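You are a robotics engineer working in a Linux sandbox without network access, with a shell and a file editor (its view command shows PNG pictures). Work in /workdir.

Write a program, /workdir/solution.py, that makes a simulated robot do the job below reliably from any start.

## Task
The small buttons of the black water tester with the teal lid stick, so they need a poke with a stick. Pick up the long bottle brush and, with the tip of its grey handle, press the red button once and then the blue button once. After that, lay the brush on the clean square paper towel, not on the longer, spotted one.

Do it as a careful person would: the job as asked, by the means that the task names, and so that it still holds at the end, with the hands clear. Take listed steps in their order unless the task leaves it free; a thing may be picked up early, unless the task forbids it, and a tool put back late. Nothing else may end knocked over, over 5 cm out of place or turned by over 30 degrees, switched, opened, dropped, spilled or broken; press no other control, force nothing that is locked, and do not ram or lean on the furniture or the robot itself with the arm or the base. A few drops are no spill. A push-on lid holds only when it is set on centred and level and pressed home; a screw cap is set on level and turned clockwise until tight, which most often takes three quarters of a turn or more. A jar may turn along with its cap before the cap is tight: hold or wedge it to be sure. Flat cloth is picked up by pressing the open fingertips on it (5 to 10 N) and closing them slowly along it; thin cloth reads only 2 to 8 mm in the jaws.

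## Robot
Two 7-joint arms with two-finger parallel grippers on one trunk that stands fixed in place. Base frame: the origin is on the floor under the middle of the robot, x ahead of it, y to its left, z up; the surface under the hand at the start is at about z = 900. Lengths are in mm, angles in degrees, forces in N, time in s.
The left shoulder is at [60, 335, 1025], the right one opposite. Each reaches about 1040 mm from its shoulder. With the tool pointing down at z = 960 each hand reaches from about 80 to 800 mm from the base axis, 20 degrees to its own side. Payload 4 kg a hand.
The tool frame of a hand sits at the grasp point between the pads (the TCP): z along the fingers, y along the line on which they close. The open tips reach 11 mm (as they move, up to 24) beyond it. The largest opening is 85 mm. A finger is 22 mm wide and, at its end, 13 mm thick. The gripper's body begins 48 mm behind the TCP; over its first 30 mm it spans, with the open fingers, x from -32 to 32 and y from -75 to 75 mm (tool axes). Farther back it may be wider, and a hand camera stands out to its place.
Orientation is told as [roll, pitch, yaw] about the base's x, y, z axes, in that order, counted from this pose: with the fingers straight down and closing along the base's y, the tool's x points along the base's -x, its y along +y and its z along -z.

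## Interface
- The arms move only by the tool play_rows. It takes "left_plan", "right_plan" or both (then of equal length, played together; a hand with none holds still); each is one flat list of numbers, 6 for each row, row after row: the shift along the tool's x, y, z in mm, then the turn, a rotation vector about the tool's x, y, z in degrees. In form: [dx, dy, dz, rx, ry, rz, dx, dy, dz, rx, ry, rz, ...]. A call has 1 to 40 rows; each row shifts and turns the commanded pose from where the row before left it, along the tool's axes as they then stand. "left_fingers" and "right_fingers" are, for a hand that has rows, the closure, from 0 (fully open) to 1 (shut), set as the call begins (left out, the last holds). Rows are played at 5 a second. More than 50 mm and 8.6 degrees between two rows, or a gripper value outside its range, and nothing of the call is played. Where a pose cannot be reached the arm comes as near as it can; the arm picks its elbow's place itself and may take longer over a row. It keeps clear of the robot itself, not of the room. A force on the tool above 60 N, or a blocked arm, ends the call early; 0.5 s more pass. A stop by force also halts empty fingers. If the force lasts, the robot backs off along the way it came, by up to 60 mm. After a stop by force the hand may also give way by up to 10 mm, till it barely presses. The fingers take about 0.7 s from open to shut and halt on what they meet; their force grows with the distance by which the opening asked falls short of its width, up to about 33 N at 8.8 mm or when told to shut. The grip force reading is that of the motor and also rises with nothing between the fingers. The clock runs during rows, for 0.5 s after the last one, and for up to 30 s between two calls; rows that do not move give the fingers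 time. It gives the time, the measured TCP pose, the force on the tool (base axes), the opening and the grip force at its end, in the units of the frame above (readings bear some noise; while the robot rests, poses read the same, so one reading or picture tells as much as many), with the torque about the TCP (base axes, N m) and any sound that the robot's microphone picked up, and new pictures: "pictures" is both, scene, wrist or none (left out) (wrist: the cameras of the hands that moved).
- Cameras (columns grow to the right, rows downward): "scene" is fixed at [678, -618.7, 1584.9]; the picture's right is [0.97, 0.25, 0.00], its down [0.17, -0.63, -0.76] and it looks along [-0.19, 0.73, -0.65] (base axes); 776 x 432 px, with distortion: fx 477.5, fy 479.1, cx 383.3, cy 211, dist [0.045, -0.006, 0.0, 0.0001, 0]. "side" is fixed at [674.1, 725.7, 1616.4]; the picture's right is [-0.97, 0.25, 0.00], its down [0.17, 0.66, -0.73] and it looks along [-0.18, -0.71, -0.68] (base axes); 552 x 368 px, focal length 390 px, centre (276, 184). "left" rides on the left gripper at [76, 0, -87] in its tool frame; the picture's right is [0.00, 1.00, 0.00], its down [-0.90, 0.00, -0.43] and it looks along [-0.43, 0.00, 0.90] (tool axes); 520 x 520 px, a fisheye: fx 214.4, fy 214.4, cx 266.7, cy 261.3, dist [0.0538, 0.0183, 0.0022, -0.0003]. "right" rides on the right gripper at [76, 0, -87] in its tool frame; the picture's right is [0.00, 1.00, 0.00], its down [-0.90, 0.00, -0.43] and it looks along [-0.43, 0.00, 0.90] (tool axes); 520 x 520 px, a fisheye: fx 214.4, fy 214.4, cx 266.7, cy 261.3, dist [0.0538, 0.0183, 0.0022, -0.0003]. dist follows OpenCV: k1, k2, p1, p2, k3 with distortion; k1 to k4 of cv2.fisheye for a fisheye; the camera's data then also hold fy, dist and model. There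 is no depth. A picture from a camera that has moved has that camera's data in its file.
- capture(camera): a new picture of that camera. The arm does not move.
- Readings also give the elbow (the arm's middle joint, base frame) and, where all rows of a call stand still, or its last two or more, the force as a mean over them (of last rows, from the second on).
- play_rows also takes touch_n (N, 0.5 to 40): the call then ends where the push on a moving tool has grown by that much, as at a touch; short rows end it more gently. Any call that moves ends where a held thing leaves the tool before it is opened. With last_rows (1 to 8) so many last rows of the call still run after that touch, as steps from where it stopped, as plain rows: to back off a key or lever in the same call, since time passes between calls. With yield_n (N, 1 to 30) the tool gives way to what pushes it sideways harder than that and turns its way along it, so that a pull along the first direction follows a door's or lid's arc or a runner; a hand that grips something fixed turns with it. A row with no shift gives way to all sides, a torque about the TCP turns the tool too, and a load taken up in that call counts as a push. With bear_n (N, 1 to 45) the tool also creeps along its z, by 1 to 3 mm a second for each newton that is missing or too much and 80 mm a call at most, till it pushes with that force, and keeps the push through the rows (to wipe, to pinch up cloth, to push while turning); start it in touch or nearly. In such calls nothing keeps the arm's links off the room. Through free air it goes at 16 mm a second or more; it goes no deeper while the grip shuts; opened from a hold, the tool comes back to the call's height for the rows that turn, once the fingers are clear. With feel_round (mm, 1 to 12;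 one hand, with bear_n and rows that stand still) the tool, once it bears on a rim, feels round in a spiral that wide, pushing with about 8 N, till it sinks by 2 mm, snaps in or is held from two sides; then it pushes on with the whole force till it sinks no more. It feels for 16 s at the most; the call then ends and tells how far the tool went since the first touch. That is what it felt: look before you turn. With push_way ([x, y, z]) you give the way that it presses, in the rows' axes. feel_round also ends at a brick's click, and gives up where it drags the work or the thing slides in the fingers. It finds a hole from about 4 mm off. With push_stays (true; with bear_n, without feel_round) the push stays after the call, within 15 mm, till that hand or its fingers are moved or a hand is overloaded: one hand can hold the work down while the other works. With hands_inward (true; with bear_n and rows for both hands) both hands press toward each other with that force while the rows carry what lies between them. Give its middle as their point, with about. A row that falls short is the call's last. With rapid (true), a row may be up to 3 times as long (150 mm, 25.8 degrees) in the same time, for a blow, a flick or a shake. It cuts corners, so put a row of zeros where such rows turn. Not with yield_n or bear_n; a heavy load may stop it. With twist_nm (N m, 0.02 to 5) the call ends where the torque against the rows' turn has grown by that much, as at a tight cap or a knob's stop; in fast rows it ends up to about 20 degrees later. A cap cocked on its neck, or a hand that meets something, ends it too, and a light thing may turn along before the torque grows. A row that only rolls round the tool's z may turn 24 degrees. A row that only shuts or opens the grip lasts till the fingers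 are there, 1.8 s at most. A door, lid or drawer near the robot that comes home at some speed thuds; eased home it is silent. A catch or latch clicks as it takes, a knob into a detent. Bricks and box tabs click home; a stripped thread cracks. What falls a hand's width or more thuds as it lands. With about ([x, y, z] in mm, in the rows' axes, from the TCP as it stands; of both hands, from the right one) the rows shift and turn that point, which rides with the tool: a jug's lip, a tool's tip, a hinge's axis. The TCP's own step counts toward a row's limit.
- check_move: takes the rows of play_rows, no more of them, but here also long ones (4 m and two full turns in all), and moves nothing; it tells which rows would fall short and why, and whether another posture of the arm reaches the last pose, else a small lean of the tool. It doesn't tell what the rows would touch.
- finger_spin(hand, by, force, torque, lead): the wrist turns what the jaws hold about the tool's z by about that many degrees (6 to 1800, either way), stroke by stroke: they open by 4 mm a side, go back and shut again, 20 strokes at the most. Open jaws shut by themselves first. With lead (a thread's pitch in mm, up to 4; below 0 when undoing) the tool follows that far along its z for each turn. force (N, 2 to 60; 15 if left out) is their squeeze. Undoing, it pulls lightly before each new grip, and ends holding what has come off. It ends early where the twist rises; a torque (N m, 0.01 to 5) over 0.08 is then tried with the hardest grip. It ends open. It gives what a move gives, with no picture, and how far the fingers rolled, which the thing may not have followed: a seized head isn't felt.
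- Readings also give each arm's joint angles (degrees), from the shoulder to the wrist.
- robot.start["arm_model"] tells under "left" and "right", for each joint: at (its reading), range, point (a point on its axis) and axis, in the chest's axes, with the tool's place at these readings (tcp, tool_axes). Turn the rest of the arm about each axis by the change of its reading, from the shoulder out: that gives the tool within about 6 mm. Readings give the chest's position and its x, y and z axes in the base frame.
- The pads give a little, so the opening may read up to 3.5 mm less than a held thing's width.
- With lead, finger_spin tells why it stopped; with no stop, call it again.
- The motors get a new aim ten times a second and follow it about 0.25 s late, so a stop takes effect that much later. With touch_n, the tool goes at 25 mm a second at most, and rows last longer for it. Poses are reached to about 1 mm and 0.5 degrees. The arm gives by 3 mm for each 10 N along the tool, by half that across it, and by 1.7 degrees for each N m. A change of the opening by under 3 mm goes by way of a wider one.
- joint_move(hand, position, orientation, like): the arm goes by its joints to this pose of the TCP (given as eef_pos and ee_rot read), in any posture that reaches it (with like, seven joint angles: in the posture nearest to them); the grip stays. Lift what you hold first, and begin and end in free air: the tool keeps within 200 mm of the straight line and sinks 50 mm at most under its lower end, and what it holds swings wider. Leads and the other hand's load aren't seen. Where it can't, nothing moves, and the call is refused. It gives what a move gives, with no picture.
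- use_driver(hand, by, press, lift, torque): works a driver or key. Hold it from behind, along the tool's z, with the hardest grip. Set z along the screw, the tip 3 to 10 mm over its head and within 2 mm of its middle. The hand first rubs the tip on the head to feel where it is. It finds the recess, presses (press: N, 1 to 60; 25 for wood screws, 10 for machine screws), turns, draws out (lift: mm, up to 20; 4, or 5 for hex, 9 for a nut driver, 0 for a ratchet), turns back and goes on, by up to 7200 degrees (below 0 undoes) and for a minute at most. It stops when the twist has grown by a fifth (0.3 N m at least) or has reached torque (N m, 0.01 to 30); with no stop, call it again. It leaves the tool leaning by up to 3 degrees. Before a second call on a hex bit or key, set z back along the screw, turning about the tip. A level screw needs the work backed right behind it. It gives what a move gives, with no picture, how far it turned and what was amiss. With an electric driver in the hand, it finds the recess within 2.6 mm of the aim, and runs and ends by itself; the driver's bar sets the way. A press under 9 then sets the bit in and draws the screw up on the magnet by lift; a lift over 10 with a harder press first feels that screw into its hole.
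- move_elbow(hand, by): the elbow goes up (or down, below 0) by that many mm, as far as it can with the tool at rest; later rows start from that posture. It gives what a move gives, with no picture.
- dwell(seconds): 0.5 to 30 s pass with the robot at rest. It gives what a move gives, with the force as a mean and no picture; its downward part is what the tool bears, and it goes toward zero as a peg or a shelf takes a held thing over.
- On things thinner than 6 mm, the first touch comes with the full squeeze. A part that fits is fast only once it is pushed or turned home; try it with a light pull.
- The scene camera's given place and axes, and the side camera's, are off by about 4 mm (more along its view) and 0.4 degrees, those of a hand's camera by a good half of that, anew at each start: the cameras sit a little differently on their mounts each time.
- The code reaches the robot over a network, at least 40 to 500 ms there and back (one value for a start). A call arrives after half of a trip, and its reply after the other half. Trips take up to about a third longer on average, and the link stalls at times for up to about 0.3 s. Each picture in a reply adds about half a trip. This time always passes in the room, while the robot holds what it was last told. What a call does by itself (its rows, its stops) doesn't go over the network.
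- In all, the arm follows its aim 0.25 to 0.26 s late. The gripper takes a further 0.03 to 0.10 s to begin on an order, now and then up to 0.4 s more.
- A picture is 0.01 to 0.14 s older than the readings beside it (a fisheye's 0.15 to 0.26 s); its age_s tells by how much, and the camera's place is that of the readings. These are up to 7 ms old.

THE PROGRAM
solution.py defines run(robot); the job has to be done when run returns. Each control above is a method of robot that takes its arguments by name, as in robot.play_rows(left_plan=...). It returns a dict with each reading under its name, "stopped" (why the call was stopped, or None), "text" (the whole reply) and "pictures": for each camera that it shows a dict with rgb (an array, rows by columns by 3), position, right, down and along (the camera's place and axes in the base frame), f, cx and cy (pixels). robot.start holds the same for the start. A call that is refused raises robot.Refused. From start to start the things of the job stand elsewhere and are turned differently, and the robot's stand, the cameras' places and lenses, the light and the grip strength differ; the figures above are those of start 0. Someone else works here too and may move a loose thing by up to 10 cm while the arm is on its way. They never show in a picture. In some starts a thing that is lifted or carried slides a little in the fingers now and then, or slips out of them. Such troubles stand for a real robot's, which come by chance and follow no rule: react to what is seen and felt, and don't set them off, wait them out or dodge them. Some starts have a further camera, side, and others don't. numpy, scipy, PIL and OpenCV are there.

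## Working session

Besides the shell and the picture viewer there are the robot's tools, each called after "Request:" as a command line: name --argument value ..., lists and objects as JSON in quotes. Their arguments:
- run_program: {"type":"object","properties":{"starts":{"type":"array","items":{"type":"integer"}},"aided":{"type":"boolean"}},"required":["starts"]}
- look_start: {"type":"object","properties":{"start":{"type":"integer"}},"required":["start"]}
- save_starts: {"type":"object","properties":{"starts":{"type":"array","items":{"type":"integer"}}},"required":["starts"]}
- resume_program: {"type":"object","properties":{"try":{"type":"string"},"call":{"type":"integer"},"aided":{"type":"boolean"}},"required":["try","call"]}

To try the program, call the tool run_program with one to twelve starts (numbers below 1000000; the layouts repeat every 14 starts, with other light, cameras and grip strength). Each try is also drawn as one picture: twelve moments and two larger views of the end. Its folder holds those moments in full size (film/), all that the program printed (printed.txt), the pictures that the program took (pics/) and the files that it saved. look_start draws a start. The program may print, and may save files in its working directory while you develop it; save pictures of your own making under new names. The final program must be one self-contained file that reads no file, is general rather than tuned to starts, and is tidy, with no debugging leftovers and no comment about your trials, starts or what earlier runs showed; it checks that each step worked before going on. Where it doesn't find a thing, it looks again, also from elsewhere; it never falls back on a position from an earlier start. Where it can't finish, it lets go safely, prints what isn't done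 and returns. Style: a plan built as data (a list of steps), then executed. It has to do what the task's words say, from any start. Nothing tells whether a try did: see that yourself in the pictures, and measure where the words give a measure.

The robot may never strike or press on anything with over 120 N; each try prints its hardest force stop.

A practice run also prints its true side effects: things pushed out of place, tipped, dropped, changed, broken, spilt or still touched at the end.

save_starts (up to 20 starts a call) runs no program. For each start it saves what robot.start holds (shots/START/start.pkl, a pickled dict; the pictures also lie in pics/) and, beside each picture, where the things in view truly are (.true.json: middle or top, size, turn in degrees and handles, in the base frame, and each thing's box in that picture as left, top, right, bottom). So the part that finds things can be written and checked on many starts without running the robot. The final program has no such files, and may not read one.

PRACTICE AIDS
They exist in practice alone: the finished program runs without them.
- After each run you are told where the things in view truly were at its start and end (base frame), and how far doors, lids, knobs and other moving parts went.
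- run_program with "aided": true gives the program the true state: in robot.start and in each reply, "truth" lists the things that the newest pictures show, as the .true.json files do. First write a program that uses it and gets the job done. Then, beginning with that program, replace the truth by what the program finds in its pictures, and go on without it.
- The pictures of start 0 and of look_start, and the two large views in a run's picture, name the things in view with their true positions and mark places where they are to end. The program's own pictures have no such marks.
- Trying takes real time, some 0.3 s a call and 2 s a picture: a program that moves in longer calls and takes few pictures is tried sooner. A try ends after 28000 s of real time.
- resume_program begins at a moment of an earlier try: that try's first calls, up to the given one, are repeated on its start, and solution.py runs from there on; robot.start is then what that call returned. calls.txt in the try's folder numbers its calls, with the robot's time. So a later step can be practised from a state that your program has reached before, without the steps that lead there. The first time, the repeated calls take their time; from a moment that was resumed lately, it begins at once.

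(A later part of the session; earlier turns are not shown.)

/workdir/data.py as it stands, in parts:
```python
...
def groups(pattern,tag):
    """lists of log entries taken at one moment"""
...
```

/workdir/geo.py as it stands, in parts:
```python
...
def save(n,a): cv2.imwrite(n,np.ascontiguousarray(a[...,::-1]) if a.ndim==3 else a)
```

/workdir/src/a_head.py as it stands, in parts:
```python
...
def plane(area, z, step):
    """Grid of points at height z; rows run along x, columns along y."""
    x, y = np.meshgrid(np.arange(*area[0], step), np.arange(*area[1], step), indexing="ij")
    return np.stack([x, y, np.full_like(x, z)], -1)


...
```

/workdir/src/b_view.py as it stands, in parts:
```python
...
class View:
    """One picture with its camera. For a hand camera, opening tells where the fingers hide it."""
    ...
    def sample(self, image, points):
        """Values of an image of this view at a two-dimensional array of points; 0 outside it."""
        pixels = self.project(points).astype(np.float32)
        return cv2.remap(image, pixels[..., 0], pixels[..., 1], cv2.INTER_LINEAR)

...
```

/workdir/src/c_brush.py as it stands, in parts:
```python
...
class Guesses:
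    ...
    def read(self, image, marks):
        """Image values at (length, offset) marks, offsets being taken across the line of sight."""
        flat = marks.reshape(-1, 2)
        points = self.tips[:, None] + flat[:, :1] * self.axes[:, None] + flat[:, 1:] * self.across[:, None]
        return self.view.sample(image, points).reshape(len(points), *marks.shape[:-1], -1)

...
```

```bash
cd /workdir && ls -la . src runs && cat src/a_head.py src/b_view.py src/c_brush.py
```

```text
.:
total 11476
drwxr-xr-x  7 agent agent    4096 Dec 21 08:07 .
drwxr-xr-x 22 root  root     4096 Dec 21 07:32 ..
-rw-r--r--  1 agent agent     889 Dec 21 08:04 data.py
-rw-r--r--  1 agent agent    2584 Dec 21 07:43 e1.py
-rw-r--r--  1 agent agent    5075 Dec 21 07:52 e2.py
-rw-r--r--  1 agent agent    5917 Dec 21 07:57 e3.py
-rw-r--r--  1 agent agent    1911 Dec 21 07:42 geo.py
-rw-r--r--  1 agent agent     710 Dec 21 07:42 kin.py
-rw-r--r--  1 agent agent    3262 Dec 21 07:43 lib0.py
-rw-r--r--  1 agent agent 3472125 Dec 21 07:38 m0.png
-rw-r--r--  1 agent agent 3514271 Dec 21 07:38 m1.png
-rw-r--r--  1 agent agent 1104781 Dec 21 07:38 m2.png
drwxr-xr-x  2 agent agent    4096 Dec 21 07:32 pics
drwxr-xr-x 19 agent agent    4096 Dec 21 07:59 runs
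-rw-r--r--  1 agent agent     477 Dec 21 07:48 sheet.py
drwxr-xr-x 22 agent agent    4096 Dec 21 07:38 shots
-rw-r--r--  1 agent agent    9179 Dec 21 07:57 solution.py
drwxr-xr-x  2 agent agent    4096 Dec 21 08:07 src
drwxr-xr-x  3 agent agent    4096 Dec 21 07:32 start0
-rw-r--r--  1 agent agent    1028 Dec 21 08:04 t1.py
-rw-r--r--  1 agent agent     764 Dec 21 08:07 t2.py
-rw-r--r--  1 agent agent     937 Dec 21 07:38 tab.py
-rw-r--r--  1 agent agent     214 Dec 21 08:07 vis.py
-rw-r--r--  1 agent agent 1410219 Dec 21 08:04 z.png
-rw-r--r--  1 agent agent     685 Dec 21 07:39 z.py
-rw-r--r--  1 agent agent 2138448 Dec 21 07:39 z2.png

runs:
total 76
drwxr-xr-x 19 agent agent 4096 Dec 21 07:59 .
drwxr-xr-x  7 agent agent 4096 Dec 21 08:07 ..
drwxr-xr-x  4 agent agent 4096 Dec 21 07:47 002_start6
drwxr-xr-x  4 agent agent 4096 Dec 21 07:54 003_start0
drwxr-xr-x  4 agent agent 4096 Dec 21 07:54 003_start1
drwxr-xr-x  4 agent agent 4096 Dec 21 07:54 003_start2
drwxr-xr-x  4 agent agent 4096 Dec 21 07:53 003_start3
drwxr-xr-x  4 agent agent 4096 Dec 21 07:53 003_start4
drwxr-xr-x  4 agent agent 4096 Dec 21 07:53 003_start5
drwxr-xr-x  4 agent agent 4096 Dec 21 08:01 004_start10
drwxr-xr-x  4 agent agent 4096 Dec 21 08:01 004_start11
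drwxr-xr-x  4 agent agent 4096 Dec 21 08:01 004_start12
drwxr-xr-x  4 agent agent 4096 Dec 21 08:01 004_start13
drwxr-xr-x  4 agent agent 4096 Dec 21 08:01 004_start3
drwxr-xr-x  4 agent agent 4096 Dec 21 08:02 004_start4
drwxr-xr-x  4 agent agent 4096 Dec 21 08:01 004_start5
drwxr-xr-x  4 agent agent 4096 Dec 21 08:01 004_start7
drwxr-xr-x  4 agent agent 4096 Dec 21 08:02 004_start8
drwxr-xr-x  4 agent agent 4096 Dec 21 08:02 004_start9

src:
total 28
drwxr-xr-x 2 agent agent 4096 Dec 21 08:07 .
drwxr-xr-x 7 agent agent 4096 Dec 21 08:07 ..
-rw-r--r-- 1 agent agent 2345 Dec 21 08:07 a_head.py
-rw-r--r-- 1 agent agent 5575 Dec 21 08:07 b_view.py
-rw-r--r-- 1 agent agent 6219 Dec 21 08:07 c_brush.py
"""Press the water tester's red and blue buttons with the bottle brush, then lay it on the clean towel.

The left hand holds the brush by its handle, with the hand camera on the bristles' side. The
right hand serves as a movable camera, and fetches the brush where the left cannot reach it.
Lengths are in mm, angles in degrees, forces in N; places are in the base frame.
"""
from dataclasses import dataclass, replace
from functools import cached_property
from itertools import combinations, product

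import cv2
import numpy as np
from scipy import ndimage
from scipy.spatial.transform import Rotation

UP = np.array([0.0, 0.0, 1.0])
COUNTER_Z = 900.0
WORK_AREA = ((240.0, 1000.0), (-480.0, 720.0))

# The brush, measured along its axis from the tip of the handle.
HANDLE_PROFILE = ((0, 3, 8, 15, 35, 55, 80, 107), (0, 6.5, 9.5, 10.8, 12, 12, 10.6, 7.5))
HANDLE_LENGTH = 107.0
WIRE_END = 200.0
BRUSH_LENGTH = 330.0
BRISTLE_RADIUS = 30.0
GRIP_AT = 67.0
REST_TIP_HEIGHT = 8.7
REST_SLOPE = 4.8

# The tester and the towel.
BUTTON_HEIGHT = 69.0
RED_TO_BLUE = 43.0
RED_TO_GREEN = 50.0
RED_TO_LID = (76.0, 83.0, 42.0)
TOWEL_SIDE = 220.0


class Failed(Exception):
    """A step cannot be finished."""


class BrushLost(Exception):
    """The brush is no longer properly in the hand."""


def unit(vector):
    return vector / np.linalg.norm(vector, axis=-1, keepdims=True)


def wrap(angle):
    return (angle + 180.0) % 360.0 - 180.0


def direction(heading, slope=0.0):
    """Unit vector(s) with this compass heading that rise by slope."""
    heading, slope = np.broadcast_arrays(np.radians(heading), np.radians(slope))
    return np.stack([np.cos(heading) * np.cos(slope), np.sin(heading) * np.cos(slope), np.sin(slope)], -1)


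def heading_of(vector):
    return float(np.degrees(np.arctan2(vector[1], vector[0])))


def ramp(value, zero, one):
    return np.clip((value - zero) / (one - zero), 0.0, 1.0)


def steps(reach, step):
    return np.arange(-reach, reach + step / 2, step)


def plane(area, z, step):
    """Grid of points at height z; rows run along x, columns along y."""
    x, y = np.meshgrid(np.arange(*area[0], step), np.arange(*area[1], step), indexing="ij")
    return np.stack([x, y, np.full_like(x, z)], -1)


def around(point, reach):
    return (point[0] - reach, point[0] + reach), (point[1] - reach, point[1] + reach)


# ---------------------------------------------------------------- pictures

class View:
    """One picture with its camera. For a hand camera, opening tells where the fingers hide it."""

    CAMERA_IN_TOOL = np.array([76.0, 0.0, -87.0])
    CAMERA_AXES_IN_TOOL = np.array([[0.0, 1.0, 0.0], [-0.903, 0.0, -0.429], [-0.429, 0.0, 0.903]])

    def __init__(self, picture, opening=None):
        self.rgb = np.ascontiguousarray(picture["rgb"], np.uint8)
        self.position = np.array(picture["position"], float)
        self.axes = np.array([picture[name] for name in ("right", "down", "along")], float)
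        self.focal = np.array([picture["f"], picture.get("fy", picture["f"])], float)
        self.centre = np.array([picture["cx"], picture["cy"]], float)
        self.fisheye = picture.get("model") == "fisheye"
        self.dist = np.array(picture.get("dist", np.zeros(5)), float)
        self.opening = opening

    def _bend(self, radius):
        """Lens model: distance from the picture's centre for an angle (fisheye) or its tangent."""
        k, square = self.dist, radius * radius
        terms = k[:4] if self.fisheye else (k[0], k[1], k[4])
        return radius * np.polyval([*terms[::-1], 1.0], square)

    def project(self, points):
        local = (np.asarray(points) - self.position) @ self.axes.T
        off_axis = np.hypot(local[..., 0], local[..., 1]) + 1e-9
        angle = np.arctan2(off_axis, local[..., 2])
        radius = self._bend(np.minimum(angle, 1.6) if self.fisheye else np.tan(np.minimum(angle, 1.1)))
        return self.centre + self.focal * local[..., :2] * (radius / off_axis)[..., None]

    def _local_rays(self, pixels):
        offset = (np.asarray(pixels, float) - self.centre) / self.focal
        radius = np.linalg.norm(offset, axis=-1, keepdims=True) + 1e-9
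        table = np.linspace(0.0, 1.7, 400)
        angle = np.interp(radius, self._bend(table), table if self.fisheye else np.arctan(table))
        return np.concatenate([offset / radius * np.sin(angle), np.cos(angle)], -1)

    def rays(self, pixels):
        return self._local_rays(pixels) @ self.axes

    def on_level(self, pixels, z):
        rays = self.rays(pixels)
        return self.position + rays * (z - self.position[2]) / np.minimum(rays[..., 2:], -1e-3)

    def pixel_size(self, point):
        return float(np.linalg.norm(point - self.position) / self.focal[0])

    def sample(self, image, points):
        """Values of an image of this view at a two-dimensional array of points; 0 outside it."""
        pixels = self.project(points).astype(np.float32)
        return cv2.remap(image, pixels[..., 0], pixels[..., 1], cv2.INTER_LINEAR)

    @cached_property
    def clear(self):
        """1 where the picture shows the room rather than the lens rim or the camera's own hand."""
        clear = np.ones(self.rgb.shape[:2], bool)
        if self.opening is not None:
            rows, columns = np.indices(clear.shape)
            rays = self._local_rays(np.stack([columns, rows], -1)) @ self.CAMERA_AXES_IN_TOOL
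            reach = rays / np.maximum(-rays[..., :1], 1e-3)
            near, far = (self.CAMERA_IN_TOOL + reach * (self.CAMERA_IN_TOOL[0] - x) for x in (12.0, -12.0))
            fingers = (near[..., 2] < 24.0) & (np.abs(far[..., 1]) > self.opening / 2 - 2.0)
            lens = np.hypot(columns - self.centre[0], rows - self.centre[1]) < 0.49 * len(clear)
            clear = lens & ~fingers & (near[..., 2] > -46.0)
        return clear.astype(np.float32)

    @cached_property
    def tones(self):
        """Log brightness, blueness and greenness; their differences do not depend on the light."""
        red, green, blue = cv2.split(np.log(self.rgb.astype(np.float32) + 8.0))
        return cv2.merge([(red + green + blue) / 3, blue - red, green - (red + blue) / 2])

    @cached_property
    def speckle(self):
        """Log strength of the texture that runs all ways; straight edges and shading have none."""
        dx, dy = (cv2.Sobel(self.tones[..., 0], cv2.CV_32F, *order) / 8 for order in ((1, 0), (0, 1)))
        xx, xy, yy = (cv2.GaussianBlur(part, (0, 0), 1.3) for part in (dx * dx, dx * dy, dy * dy))
        weakest = (xx + yy) / 2 - np.hypot((xx - yy) / 2, xy)
        return np.log(np.sqrt(np.maximum(weakest, 0.0)) + 0.001)

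    @cached_property
    def contrast(self):
        """Brightness, blueness, greenness and speckle of each pixel against the counter near it."""
        cues = np.dstack([cv2.GaussianBlur(self.tones, (0, 0), 1.0), self.speckle])
        points = plane(((380.0, 850.0), (-250.0, 500.0)), COUNTER_Z, 10.0)
        seen = self.sample(cues, points)[self.sample(self.clear, points) > 0.99]
        usual = np.median(seen if len(seen) else cues.reshape(-1, 4), axis=0)
        weight = (np.abs(cues - usual) < (0.55, 0.13, 0.06, 1.5)).all(-1) * self.clear
        total, share = (cv2.blur(cv2.blur(part, (45, 45)), (45, 45))
                        for part in ((cues - usual) * weight[..., None], weight))
        return cues - usual - total / (share[..., None] + 0.01)

    @cached_property
    def handle_like(self):
        """0 to 1: smooth, about as bright as the counter and a little bluer."""
        bright, blue, green, speckle = cv2.split(self.contrast)
        grey = (ramp(bright, -1.1, -0.8) * ramp(bright, 0.65, 0.45)
                * ramp(blue, 0.3, 0.22) * ramp(np.abs(green), 0.09, 0.06))
        bluer, smoother = ramp(blue, 0.005, 0.04), ramp(speckle, -0.1, -0.6)
        return (self.clear * grey * (bluer + smoother + 2 * bluer * smoother) / 4).astype(np.float32)


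# ---------------------------------------------------------------- finding the brush

@dataclass
class Brush:
    """The handle's tip, the unit axis from there to the bristles, and how well a picture fitted."""
    tip: np.ndarray
    axis: np.ndarray
    score: float = 0.0

    def at(self, length):
        return self.tip + length * self.axis

    @property
    def heading(self):
        return heading_of(self.axis)


def lying(point, length, heading):
    """A brush at rest on the counter with the part at this length over the point."""
    axis = direction(heading, REST_SLOPE)
    tip = point - length * axis
    return Brush(np.array([tip[0], tip[1], COUNTER_Z + REST_TIP_HEIGHT]), axis)


def outline_pieces():
    """Short pieces of the handle's outline as (length, offset) points, just inside and outside."""
    inner, outer = [], []
    for side in (-1, 1):
        for start in np.arange(10.0, 100.0, 16.0):
            length = np.linspace(start + 1, start + 15, 6)
            radius = np.interp(length, *HANDLE_PROFILE)
            inner.append(np.c_[length, side * (radius - 1.8)])
            outer.append(np.c_[length, side * (radius + 1.8)])
        angle = np.radians(np.linspace(8, 65, 6))
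        rim = np.c_[-np.cos(angle), side * np.sin(angle)]
        inner.append((10.0, 0.0) + 8.0 * rim)
        outer.append((10.0, 0.0) + 12.0 * rim)
        offset = side * np.linspace(3.5, 6.5, 6)
        inner.append(np.c_[np.full(6, HANDLE_LENGTH - 3), offset])
        outer.append(np.c_[np.full(6, HANDLE_LENGTH + 3), offset])
    return np.array([inner, outer])


def lattice(lengths, offsets):
    return np.stack(np.meshgrid(lengths, offsets, indexing="ij"), -1)


OUTLINE = outline_pieces()
WIRE = lattice(np.linspace(HANDLE_LENGTH + 6, WIRE_END - 4, 32), (-6.0, -1.3, 0.0, 1.3, 6.0))
CORE = lattice(np.linspace(18, 100, 12), (-5.0, 0.0, 5.0))
FLANKS = lattice(np.linspace(18, 100, 12), (-21.0, -16.0, 16.0, 21.0))
TONE_WEIGHTS = np.array([1.0, 2.0, 2.0], np.float32)


class Guesses:
    """Many guesses at the brush's pose, rated together against one view."""

    def __init__(self, view, tips, axes):
        self.view, self.tips, self.axes = view, tips, axes
        self.across = unit(np.cross(axes, tips - view.position))

    def read(self, image, marks):
        """Image values at (length, offset) marks, offsets being taken across the line of sight."""
        flat = marks.reshape(-1, 2)
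        points = self.tips[:, None] + flat[:, :1] * self.axes[:, None] + flat[:, 1:] * self.across[:, None]
        return self.view.sample(image, points).reshape(len(points), *marks.shape[:-1], -1)

    def edges(self):
        """0 to 1 for each piece of the outline."""
        inner, outer = np.moveaxis(self.read(self.view.tones, OUTLINE).mean(3), 1, 0)
        seen = self.read(self.view.clear, OUTLINE[1, :, 3])[..., 0]
        return seen * np.tanh(np.linalg.norm((inner - outer) * TONE_WEIGHTS, axis=-1) / 0.2)

    def wire(self):
        """0 to 1: a thin line that differs from both its sides."""
        profile = self.read(self.view.tones, WIRE).reshape(len(self.tips), 4, -1, 5, 3).mean(2) * TONE_WEIGHTS
        left, right = (np.linalg.norm(profile[:, :, 1:4] - profile[:, :, [side]], axis=-1) for side in (0, 4))
        seen = self.read(self.view.clear, WIRE[4::8, 2])[..., 0]
        return (seen * np.tanh(np.minimum(left, right).mean(-1) / 0.15)).mean(1)

    def body(self):
        """Up to 1: handle-like inside the outline and not beside it."""
        core, flanks = (self.read(self.view.handle_like, marks).mean((1, 2, 3)) for marks in (CORE, FLANKS))
        return core - flanks

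    def best(self, scores):
        index = int(np.argmax(scores))
        return Brush(self.tips[index], self.axes[index], float(scores[index]))


def fit_lying(view, brush, reach=9.0):
    """The best fitting pose on the counter within reach of a guess."""
    for shift, turn in ((steps(reach, 3.0), steps(6.0, 1.5)), (steps(2.0, 1.0), steps(1.0, 0.5))):
        along, aside, turned = (part.ravel() for part in np.meshgrid(shift, shift, turn))
        axes = direction(brush.heading + turned, REST_SLOPE)
        grips = (brush.at(GRIP_AT) + along[:, None] * direction(brush.heading)
                 + aside[:, None] * direction(brush.heading + 90))
        guesses = Guesses(view, grips - GRIP_AT * axes, axes)
        brush = guesses.best(0.45 * guesses.body() + 0.35 * guesses.edges().mean(1) + 0.2 * guesses.wire())
    return brush


def handle_candidates(views, area, count):
    """Places and headings, either way round, of the most handle-like bars in the area."""
    step = 3.0
    points = plane(area, COUNTER_Z + 13.0, step)
    maps = [view.sample(view.handle_like, points) for view in views]
    offsets = plane(around((0, 0), 63.0), 0.0, step)
    headings = np.arange(0.0, 180.0, 6.0)
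    scores = []
    for heading in headings:
        along, aside = np.abs(offsets @ direction(heading)), np.abs(offsets @ direction(heading + 90))
        core = (along < 44) & (aside < 8)
        flanks = (along < 44) & (aside > 16) & (aside < 28)
        kernel = (core / core.sum() - 1.5 * flanks / flanks.sum()).astype(np.float32)
        scores.append(sum(ndimage.maximum_filter(cv2.filter2D(one, -1, kernel), 3).clip(0) ** 2 for one in maps))
    best, which = np.max(scores, 0), np.argmax(scores, 0)
    for _ in range(count):
        cell = np.unravel_index(np.argmax(best), best.shape)
        best[np.linalg.norm(points - points[cell], axis=-1) < 45] = 0
        for flip in (0, 180):
            yield lying(points[cell], 58.0, headings[which[cell]] + flip)


def find_brush(views, area=WORK_AREA, count=4):
    """The likeliest brush on the counter; its score is that of the two views that show it best."""
    found = []
    for guess in handle_candidates(views, area, count):
        fits = [(fit_lying(view, guess), view) for view in views]
        fits = sorted(fits, key=lambda pair: -pair[0].score)[:2]
        sharpest = max(fits, key=lambda pair: pair[0].score ** 2 / pair[1].pixel_size(guess.tip))[0]
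        found.append(replace(sharpest, score=float(np.mean([fit.score for fit, _ in fits]))))
    return sorted(found, key=lambda brush: -brush.score)
```

```bash
cd /workdir && cat vis.py t2.py geo.py data.py sheet.py lib0.py e3.py
```

```text
import glob
exec(''.join(open(f).read() for f in sorted(glob.glob('/workdir/src/[a-e]_*.py'))))
def mkview(e):
    c=e['cam']; return View(e['pic'], e['read'][c+'_gripper_width'] if c in('left','right') else None)
import sys,time
from data import *
from vis import *
pat,tag=sys.argv[1:3]; cams=sys.argv[3].split(',') if len(sys.argv)>3 else None
for n,g,T in groups(pat,tag):
    if 'bottle brush' not in T: continue
    h,yaw=brush(T); t0=time.time()
    vs=[mkview(e) for e in g if not cams or e['cam'] in cams]
    F=find_brush(vs) if len(vs)>1 else find_brush(vs,around(vs[0].position,300),3)
    d=F[0].at(52)-h
    others=[f.score for f in F if np.linalg.norm(f.at(52)-h)>40]; flip=[f.score for f in F if np.linalg.norm(f.at(52)-h)<=40 and abs(wrap(f.heading-yaw))>90]
    print(n,tag,f'score {F[0].score:.2f} along {d@U(yaw):5.1f} aside {d@U(yaw+90):5.1f} yaw {wrap(F[0].heading-yaw):5.1f} | other {max(others+[0]):.2f} flip {max(flip+[0]):.2f} t {time.time()-t0:.1f}')
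import pickle,json,glob,numpy as np,cv2
def load(i): return pickle.load(open(f'/workdir/shots/{i}/start.pkl','rb'))
def truth(i):
    T={}
    for f in glob.glob(f'/workdir/shots/{i}/pics/*.true.json'):
        for t in json.load(open(f))['things']: T[t['name']]=t
    return T
def project(p,P):
    d=np.asarray(P,float)-p['position']
    x,y,z=d@np.asarray(p['right']),d@np.asarray(p['down']),d@np.asarray(p['along'])
    k=p.get('dist')
    if p.get('model')=='fisheye':
        r=np.hypot(x,y)+1e-9; t=np.arctan2(r,z); t2=t*t
        s=t*(1+t2*(k[0]+t2*(k[1]+t2*(k[2]+t2*k[3]))))/r
        u,v=x*s,y*s
    else:
        u,v=x/z,y/z
        if k is not None:
            r2=u*u+v*v; s=1+r2*(k[0]+r2*(k[1]+r2*k[4]))
            u,v=u*s+2*k[2]*u*v+k[3]*(r2+2*u*u), v*s+k[2]*(r2+2*v*v)+2*k[3]*u*v
    return np.stack([p['cx']+p['f']*u,p['cy']+p.get('fy',p['f'])*v],-1)
def ray(p,uv):
    uv=np.asarray(uv,float)
    K=np.array([[p['f'],0,p['cx']],[0,p.get('fy',p['f']),p['cy']],[0,0,1]])
    q=uv.reshape(-1,1,2)
    if p.get('model')=='fisheye': n=cv2.fisheye.undistortPoints(q,K,np.array(p['dist'],float))
    else: n=cv2.undistortPoints(q,K,np.array(p.get('dist',[0]*5),float))
    n=n.reshape(uv.shape)
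    d=n[...,:1]*p['right']+n[...,1:]*p['down']+p['along']
    return d/np.linalg.norm(d,axis=-1,keepdims=True)
def onz(p,uv,z):
    d=ray(p,uv); return p['position']+d*((z-p['position'][2])/d[...,2:])
def ortho(p,x0,x1,y0,y1,z,res=1.0):
    X,Y=np.meshgrid(np.arange(x0,x1,res),np.arange(y0,y1,res),indexing='ij')
    uv=project(p,np.stack([X,Y,np.full_like(X,z)],-1)).astype(np.float32)
    return cv2.remap(p['rgb'],uv[...,0],uv[...,1],cv2.INTER_CUBIC)
def tri(ps,uvs):
    A=0;b=0
    for p,uv in zip(ps,uvs):
        d=ray(p,uv); M=np.eye(3)-np.outer(d,d); A=A+M; b=b+M@p['position']
    return np.linalg.solve(A,b)
def save(n,a): cv2.imwrite(n,np.ascontiguousarray(a[...,::-1]) if a.ndim==3 else a)
from geo import *
def things(tr):
    tr=tr['things'] if isinstance(tr,dict) else tr
    return {t['name']:t for t in tr}
def U(h): a=np.radians(h); return np.array([np.cos(a),np.sin(a),0])
def groups(pattern,tag):
    """lists of log entries taken at one moment"""
    for f in sorted(glob.glob(f'/workdir/runs/{pattern}/log.pkl')):
        L=pickle.load(open(f,'rb')); g=[]
        for e in L+[dict(tag=None)]:
            if e['tag']==tag and e['cam'] not in [x['cam'] for x in g]: g.append(e)
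            elif g:
                T={}
                for x in g: T.update(things(x['truth']) if x['truth'] else {})
                yield f.split('/')[-2],g,T
                g=[e] if e['tag']==tag else []
def brush(T):
    t=T['bottle brush']; h=np.array(t['handles'][0]); d=np.array(t['centre'])-h
    yaw=t['yaw'] if t['tilt']<8 else np.degrees(np.arctan2(d[1],d[0]))
    return h,yaw
import sys
from geo import *
L=pickle.load(open(sys.argv[1]+'/log.pkl','rb'))
if len(sys.argv)<3: print([(i,e['tag'],e['cam']) for i,e in enumerate(L)]); sys.exit()
ims=[]
for i in map(int,sys.argv[2].split(',')):
    a=cv2.resize(L[i]['pic']['rgb'],(520,520)).copy(); cv2.putText(a,f"{i} {L[i]['tag']} {L[i]['cam']}",(3,18),0,.6,(255,255,0),1); ims.append(a)
while len(ims)%3: ims.append(ims[0]*0)
save('z.png',np.vstack([np.hstack(ims[j:j+3]) for j in range(0,len(ims),3)]))
import numpy as np, cv2, pickle
from scipy.spatial.transform import Rotation as Rot
DOWN=np.diag([-1.,1,-1])
def frame(head,pitch):
    """x toward head, z down; pitch raises x and swings z toward head"""
    return Rot.from_euler('ZY',[head,-pitch],degrees=True).as_matrix()@np.diag([1.,-1,-1])
class Bot:
    def __init__(s,robot):
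        s.r=robot; s.last=robot.start; s.n=0; s.log=[]
        s.head={}
        for h in('left','right'):
            p,R=s.pose(h); hd=np.degrees(np.arctan2(R[0,1],-R[1,1]))
            s.head[h]=hd if np.sign(hd)==(-1 if h=='left' else 1) else hd-360*np.sign(hd)
    def pose(s,h):
        return np.array(s.last[h+'_eef_pos'],float),Rot.from_euler('xyz',s.last[h+'_ee_rot'],degrees=True).as_matrix()@DOWN
    def hp(s,h):
        p,R=s.pose(h); hd=np.degrees(np.arctan2(R[0,1],-R[1,1]))
        hd+=360*round((s.head[h]-hd)/360)
        return hd,np.degrees(np.arctan2(R[2,0],-R[2,2]))
    def rows(s,h,pos,head,pitch,mm=40,deg=7.5):
        p,R=s.pose(h); h0,t0=s.hp(h); pos=np.array(pos,float)
        n=max(1,int(np.ceil(max(np.linalg.norm(pos-p)/mm,np.hypot(head-h0,pitch-t0)/deg))))
        out=[];p0=p
        for k in range(1,n+1):
            f=k/n;q=p0+f*(pos-p0);Q=frame(h0+f*(head-h0),t0+f*(pitch-t0))
            out.append(np.r_[R.T@(q-p),Rot.from_matrix(R.T@Q).as_rotvec(degrees=True)]);p,R=q,Q
        return out
    def go(s,h,pos,head=None,pitch=None,mm=40,deg=7.5,tag='',**kw):
        h0,t0=s.hp(h)
        head=h0 if head is None else head; pitch=t0 if pitch is None else pitch
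        rows=s.rows(h,pos,head,pitch,mm,deg)
        if 'fingers' in kw: kw[h+'_fingers']=kw.pop('fingers')
        for k in range(0,len(rows),40):
            s.last=s.r.play_rows(**{h+'_plan':[float(x) for x in np.ravel(rows[k:k+40])]},**kw)
            if s.last['stopped']: break
        s.head[h]=head
        s.rep(h,tag,pos)
        return s.last
    def still(s,h,n=4,tag='',**kw):
        if 'fingers' in kw: kw[h+'_fingers']=kw.pop('fingers')
        s.last=s.r.play_rows(**{h+'_plan':[0.]*6*n},**kw); s.rep(h,tag)
    def rep(s,h,tag,pos=None):
        L=s.last
        ex=[l for l in L['text'].split('\n') if not l.startswith(('left_','right_','chest','clock'))]
        print(f"[{L['clock']}] {tag} {h} p={L[h+'_eef_pos']} want={None if pos is None else np.round(pos,1)} hp={np.round(s.hp(h),1)} F={L[h+'_force']} T={L[h+'_wrist_torque']} w={L[h+'_gripper_width']} gf={L[h+'_gripper_force']} q={L[h+'_joint angles']} stop={L['stopped']} {ex}")
    def snap(s,tag,cams):
        out={}
        for c in cams:
            r=s.r.capture(camera=c); out[c]=r['pictures'][c]
            tr=r.get('truth')
            s.log.append(dict(tag=tag,cam=c,pic=out[c],truth=tr,read={k:v for k,v in s.last.items() if k not in('pictures','truth')}))
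            for t in (tr['things'] if isinstance(tr,dict) else tr or []):
                if t['name'] in('bottle brush','power button','zero button'): print('    ',tag,c,{k:v for k,v in t.items() if k not in('box','axis','moves','shut_open')})
        return out
    def dump(s): pickle.dump(s.log,open('log.pkl','wb'))
def things(rep):
    tr=rep['truth']; tr=tr['things'] if isinstance(tr,dict) else tr
    return {t['name']:t for t in tr}
def wrap(a): return (a+180)%360-180
import builtins
_f=open('dev.txt','w')
def print(*a): builtins.print(*a,file=_f,flush=True)
SH={'left':np.array([60,335,1025.]),'right':np.array([60,-335,1025.])}
def U(h): a=np.radians(h); return np.array([np.cos(a),np.sin(a),0])
class Lost(Exception): pass
def run(robot):
    b=Bot(robot); b.T=things(robot.start); b.held=False
    for c,p in robot.start['pictures'].items(): b.log.append(dict(tag='start',cam=c,pic=p,truth=robot.start['truth'],read={k:v for k,v in robot.start.items() if k not in('pictures','truth')}))
    def rep(h,tag,pos=None):
        L=b.last; err=0 if pos is None else np.linalg.norm(np.array(L[h+'_eef_pos'])-pos)
        if tag: print(f"[{L['clock']}] {tag} {h} err={err:.1f} hp={np.round(b.hp(h),1)} w={L[h+'_gripper_width']} q={np.round(L[h+'_joint angles']).astype(int)} {L.get('heard','')} {(L['stopped'] or '')[:70]}")
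        if b.held and (L['left_gripper_width']<10 or 'held thing' in (L['stopped'] or '')): b.held=False; print('LOST',tag,L['left_eef_pos']); raise Lost
    b.rep=rep
    def snap(tag,cams):
        for c in cams:
            r=robot.capture(camera=c); tr=things(r); b.T.update(tr)
            b.log.append(dict(tag=tag,cam=c,pic=r['pictures'][c],truth=r['truth'],read={k:v for k,v in r.items() if k not in('pictures','truth')}))
            if 'bottle brush' in tr and c==cams[0]:
                t=tr['bottle brush']; p,R=b.pose('left'); h=np.array(t['handles'][0]); d=R.T@(np.array(t['centre'])-h)
                print('    ',tag,'handle',h,t['yaw'],t['tilt'],'in tool',(R.T@(h-p)).round(1),'ang',np.degrees(np.arctan2(d[2],d[0])).round(1),'towel',b.T['spare paper towel']['centre'])
    b.snap=snap; b.done=[]
    try:
        for k in range(4):
            try: go(b,robot); break
            except Lost:
                b.still('left',5,fingers=0); snap('lost',['left','scene'])
                p,R=b.pose('left'); b.go('left',[min(p[0],650),p[1],max(p[2],1130)],tag='clear')
    finally: b.dump()
def home(b,h,pos,hd,pit,like):
    e=Rot.from_matrix(frame(hd,pit)@DOWN).as_euler('xyz',degrees=True)
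    b.last=b.r.joint_move(hand=h,position=pos,orientation=[float(x) for x in e],like=like); b.head[h]=hd; b.rep(h,'home',pos)
def grasp(b):
    t=b.T['bottle brush']; d=np.array(t['centre'])-t['handles'][0]; yaw=t['yaw'] if t['tilt']<20 else np.degrees(np.arctan2(d[1],d[0]))
    u=U(yaw); h=np.array(t['handles'][0])+u*15+[0,0,1.3]
    for tilt in (16,24,30):
        z=frame(yaw,-tilt)[:,2]; g=h-z*13.2/-z[2]
        w=g-z*309.5+[0,0,30]
        if np.linalg.norm(w-SH['left'])<695: break
    az=np.degrees(np.arctan2(w[1]-335,w[0]-60))+10
    return g,az+wrap(yaw-az),tilt,z
def go(b,robot):
    fixed=[c for c in('scene','side') if c in robot.start['pictures']]
    home(b,'right',[400,-200,1160],15,22,[20,-9,0,97,0,72,0]); home(b,'left',[420,220,1150],0,24,[18,-5,0,95,0,70,-18]); b.still('left',1)
    b.snap('survey',['left','right']+fixed)
    b.go('right',[330,-480,1200],45,45,tag='park'); b.snap('park',['right'])
    for k in range(4):
        g,hd,tilt,z=grasp(b)
        r=robot.check_move(left_plan=[float(x) for x in np.ravel(b.rows('left',g-z*130,hd,-tilt,100,25))]); print(r['text'])
        b.go('left',g-z*130,hd,-tilt,tag='hover'); b.still('left',1); b.snap('hover',['left'])
        if np.linalg.norm(grasp(b)[0]-g)>6: print('MOVED hover');continue
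        b.go('left',g-z*55,tag='low',mm=20,fingers=.25); b.still('left',1); b.snap('low',['left'])
        if np.linalg.norm(grasp(b)[0]-g)>6: print('MOVED low');b.go('left',g-z*130,tag='back'); continue
        b.go('left',g,hd,-tilt,mm=15,touch_n=6,tag='down'); b.snap('down',['left'])
        if np.linalg.norm(grasp(b)[0]-g)>6: print('MOVED down');b.go('left',g-z*130,tag='back'); continue
        break
    b.still('left',5,fingers=1,tag='close'); b.snap('closed',['left']); b.held=True
    red=np.array(b.T['power button']['handles'][0]); blue=np.array(b.T['zero button']['handles'][0])
    b.go('left',g+[0,0,25],mm=10,tag='lift'); b.snap('lift',['left'])
    mid=np.array([red[0]-270,red[1]+10,1040]); 
    b.go('left',mid-U(hd)*98,mm=30,tag='lift2'); b.snap('mid',['left'])
    pit=90-tilt-4.8; H=-40
    b.go('left',mid-U(H)*60+[0,0,20],H,0,tag='turn'); b.snap('turn',['left'])
    b.last=robot.move_elbow(hand='left',by=200); b.rep('left','elbow')
    R=frame(H,pit); tip=R.T@np.array([0,0,-67.])+[0,0,13.2/np.cos(np.radians(tilt))]
    if len(b.done)<2:
        b.go('left',red+[-140,70,50]-R@tip,H,pit,tag='stage')
        b.go('right',red+[-95,-110,60],50,75,tag='watch'); b.still('right',1); b.snap('stage',['right','left'])
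        for n,B in(('red',red),('blue',blue)):
            if n in b.done: continue
            b.go('left',B+[0,0,30]-R@tip,H,pit,mm=25,tag='over'); b.still('left',1); b.snap('over',['right','left'])
            b.go('left',B+[0,0,12]-R@tip,H,pit,mm=10,tag='near'); b.snap('near',['right'])
            b.go('left',B+[0,0,-14]-R@tip,H,pit,mm=1.5,touch_n=6,tag='touch'); print('   F',b.last['left_force'],'tipz',(b.pose('left')[0]+R@tip)[2].round(1)); b.snap('touch',['right'])
            b.done.append(n)
            b.go('left',B+[0,0,35]-R@tip,H,pit,mm=15,tag='off'); b.snap('off',['right'])
        b.go('left',red+[-140,70,50]-R@tip,H,pit,tag='away')
        b.go('right',[400,-150,1150],55,50,tag='park')
    tw=np.array(b.T['spare paper towel']['centre'])
    b.go('left',[tw[0]-40,tw[1]-30,1070],-48,0,tag='towel');b.still('left',1); b.snap('towel',['left','right']+fixed)
    tw=np.array(b.T['spare paper towel']['centre'])
    hd=-48;u=U(hd); z=frame(hd,-tilt)[:,2]
    g=tw-u*(165-67)+[0,0,14.3]-z*13.2/-z[2]
    b.go('left',g+[0,0,40],hd,-tilt,tag='overtowel'); b.snap('overtowel',['left','right'])
    b.go('left',g+[0,0,-4],mm=2.5,touch_n=3,tag='set'); b.snap('set',['left']); b.held=False
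    b.still('left',5,fingers=.45,tag='open')
    b.go('left',g+[0,0,190],hd,0,tag='up'); b.still('left',1); b.snap('end',['left']+fixed)
```

```bash
cd /workdir && cat > vis.py <<'EOF'
import glob
exec(''.join(open(f).read() for f in sorted(glob.glob('/workdir/src/[a-e]_*.py'))))
OPEN=dict(start=85,survey=85,park=85,hover=85,low=63,down=63,end=47,lost=85)
def mkview(e):
    c=e['cam']
    if c not in('left','right'): return View(e['pic'])
    w=e['read'].get(c+'_gripper_width')
    if w is None: w=85 if c=='right' else OPEN.get(e['tag'],24)
    return View(e['pic'],w)
EOF
for t in survey hover; do python t2.py '004_*' $t; done
```

```text
004_start10 survey score 0.82 along 116.4 aside 343.0 yaw 178.5 | other 0.82 flip 0.58 t 7.6
004_start11 survey score 0.76 along   4.4 aside  -3.5 yaw  -1.0 | other 0.62 flip 0.62 t 6.5
004_start12 survey score 0.67 along  -6.4 aside   6.7 yaw  -1.5 | other 0.63 flip 0.64 t 6.1
004_start13 survey score 0.76 along -115.4 aside -47.1 yaw -98.0 | other 0.76 flip 0.63 t 4.9
004_start3 survey score 0.80 along   3.3 aside   3.9 yaw  -0.5 | other 0.78 flip 0.65 t 4.6
004_start4 survey score 0.77 along   1.5 aside  -0.5 yaw  -1.5 | other 0.70 flip 0.63 t 4.2
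004_start5 survey score 0.54 along -67.3 aside 112.8 yaw -116.5 | other 0.54 flip 0.00 t 4.1
004_start7 survey score 0.74 along -151.0 aside -10.4 yaw  92.5 | other 0.74 flip 0.62 t 4.4
004_start8 survey score 0.82 along 369.8 aside -143.2 yaw  84.0 | other 0.82 flip 0.69 t 4.0
004_start8 survey score 0.82 along 325.1 aside -182.2 yaw  68.7 | other 0.82 flip 0.64 t 4.4
004_start9 survey score 0.77 along   2.9 aside   0.9 yaw  -2.0 | other 0.54 flip 0.63 t 4.2
004_start10 hover score 0.79 along  -3.5 aside   1.9 yaw  -0.5 | other 0.48 flip 0.54 t 0.6
004_start10 hover score 0.77 along  -2.8 aside   2.5 yaw  -1.0 | other 0.49 flip 0.55 t 0.6
004_start11 hover score 0.83 along   4.9 aside   1.6 yaw  -1.0 | other 0.36 flip 0.63 t 0.5
004_start12 hover score 0.78 along   0.1 aside  -1.1 yaw  -1.5 | other 0.54 flip 0.63 t 0.6
004_start12 hover score 0.78 along  -0.2 aside   0.3 yaw  -2.0 | other 0.49 flip 0.61 t 0.6
004_start13 hover score 0.78 along  -1.3 aside  -0.9 yaw  -0.5 | other 0.43 flip 0.63 t 0.7
004_start13 hover score 0.79 along  -0.8 aside  -0.6 yaw   0.0 | other 0.48 flip 0.62 t 0.7
004_start3 hover score 0.78 along   2.4 aside  -2.0 yaw  -0.5 | other 0.51 flip 0.60 t 0.7
004_start4 hover score 0.81 along  -1.6 aside   0.8 yaw  -2.0 | other 0.57 flip 0.63 t 0.6
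004_start5 hover score 0.76 along  -3.3 aside   0.8 yaw   0.0 | other 0.56 flip 0.54 t 0.6
004_start7 hover score 0.79 along   3.6 aside   5.1 yaw  -1.5 | other 0.74 flip 0.63 t 0.7
004_start7 hover score 0.76 along   2.6 aside   4.8 yaw  -1.5 | other 0.64 flip 0.58 t 0.6
004_start8 hover score 0.84 along  -0.6 aside   0.0 yaw  -1.5 | other 0.52 flip 0.65 t 0.6
004_start8 hover score 0.90 along  -2.7 aside   1.4 yaw  -3.8 | other 0.56 flip 0.73 t 0.6
004_start9 hover score 0.77 along   0.1 aside   1.1 yaw  -2.5 | other 0.55 flip 0.59 t 0.8
004_start9 hover score 0.81 along  -1.2 aside   0.3 yaw  -1.5 | other 0.63 flip 0.60 t 0.6
```

```bash
cd /workdir && cat > t3.py <<'EOF'
import sys
from data import *
from vis import *
ims=[]
for pat in sys.argv[2:]:
  for n,g,T in list(groups(pat,sys.argv[1]))[:1]:
    row=[];row2=[]
    for e in g[:3]:
        v=mkview(e); P=plane(((280,950),(-350,650)),913,2.0)[::-1,::-1]
        row.append(v.sample(v.rgb,P)); row2.append(cv2.cvtColor((v.sample(v.handle_like,P)*255).astype(np.uint8),cv2.COLOR_GRAY2RGB))
    ims+= [np.hstack(row),np.hstack(row2)]
save('z.png',np.vstack(ims))
EOF
python t3.py survey 004_start10 004_start5
```

```text
(no output)
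```

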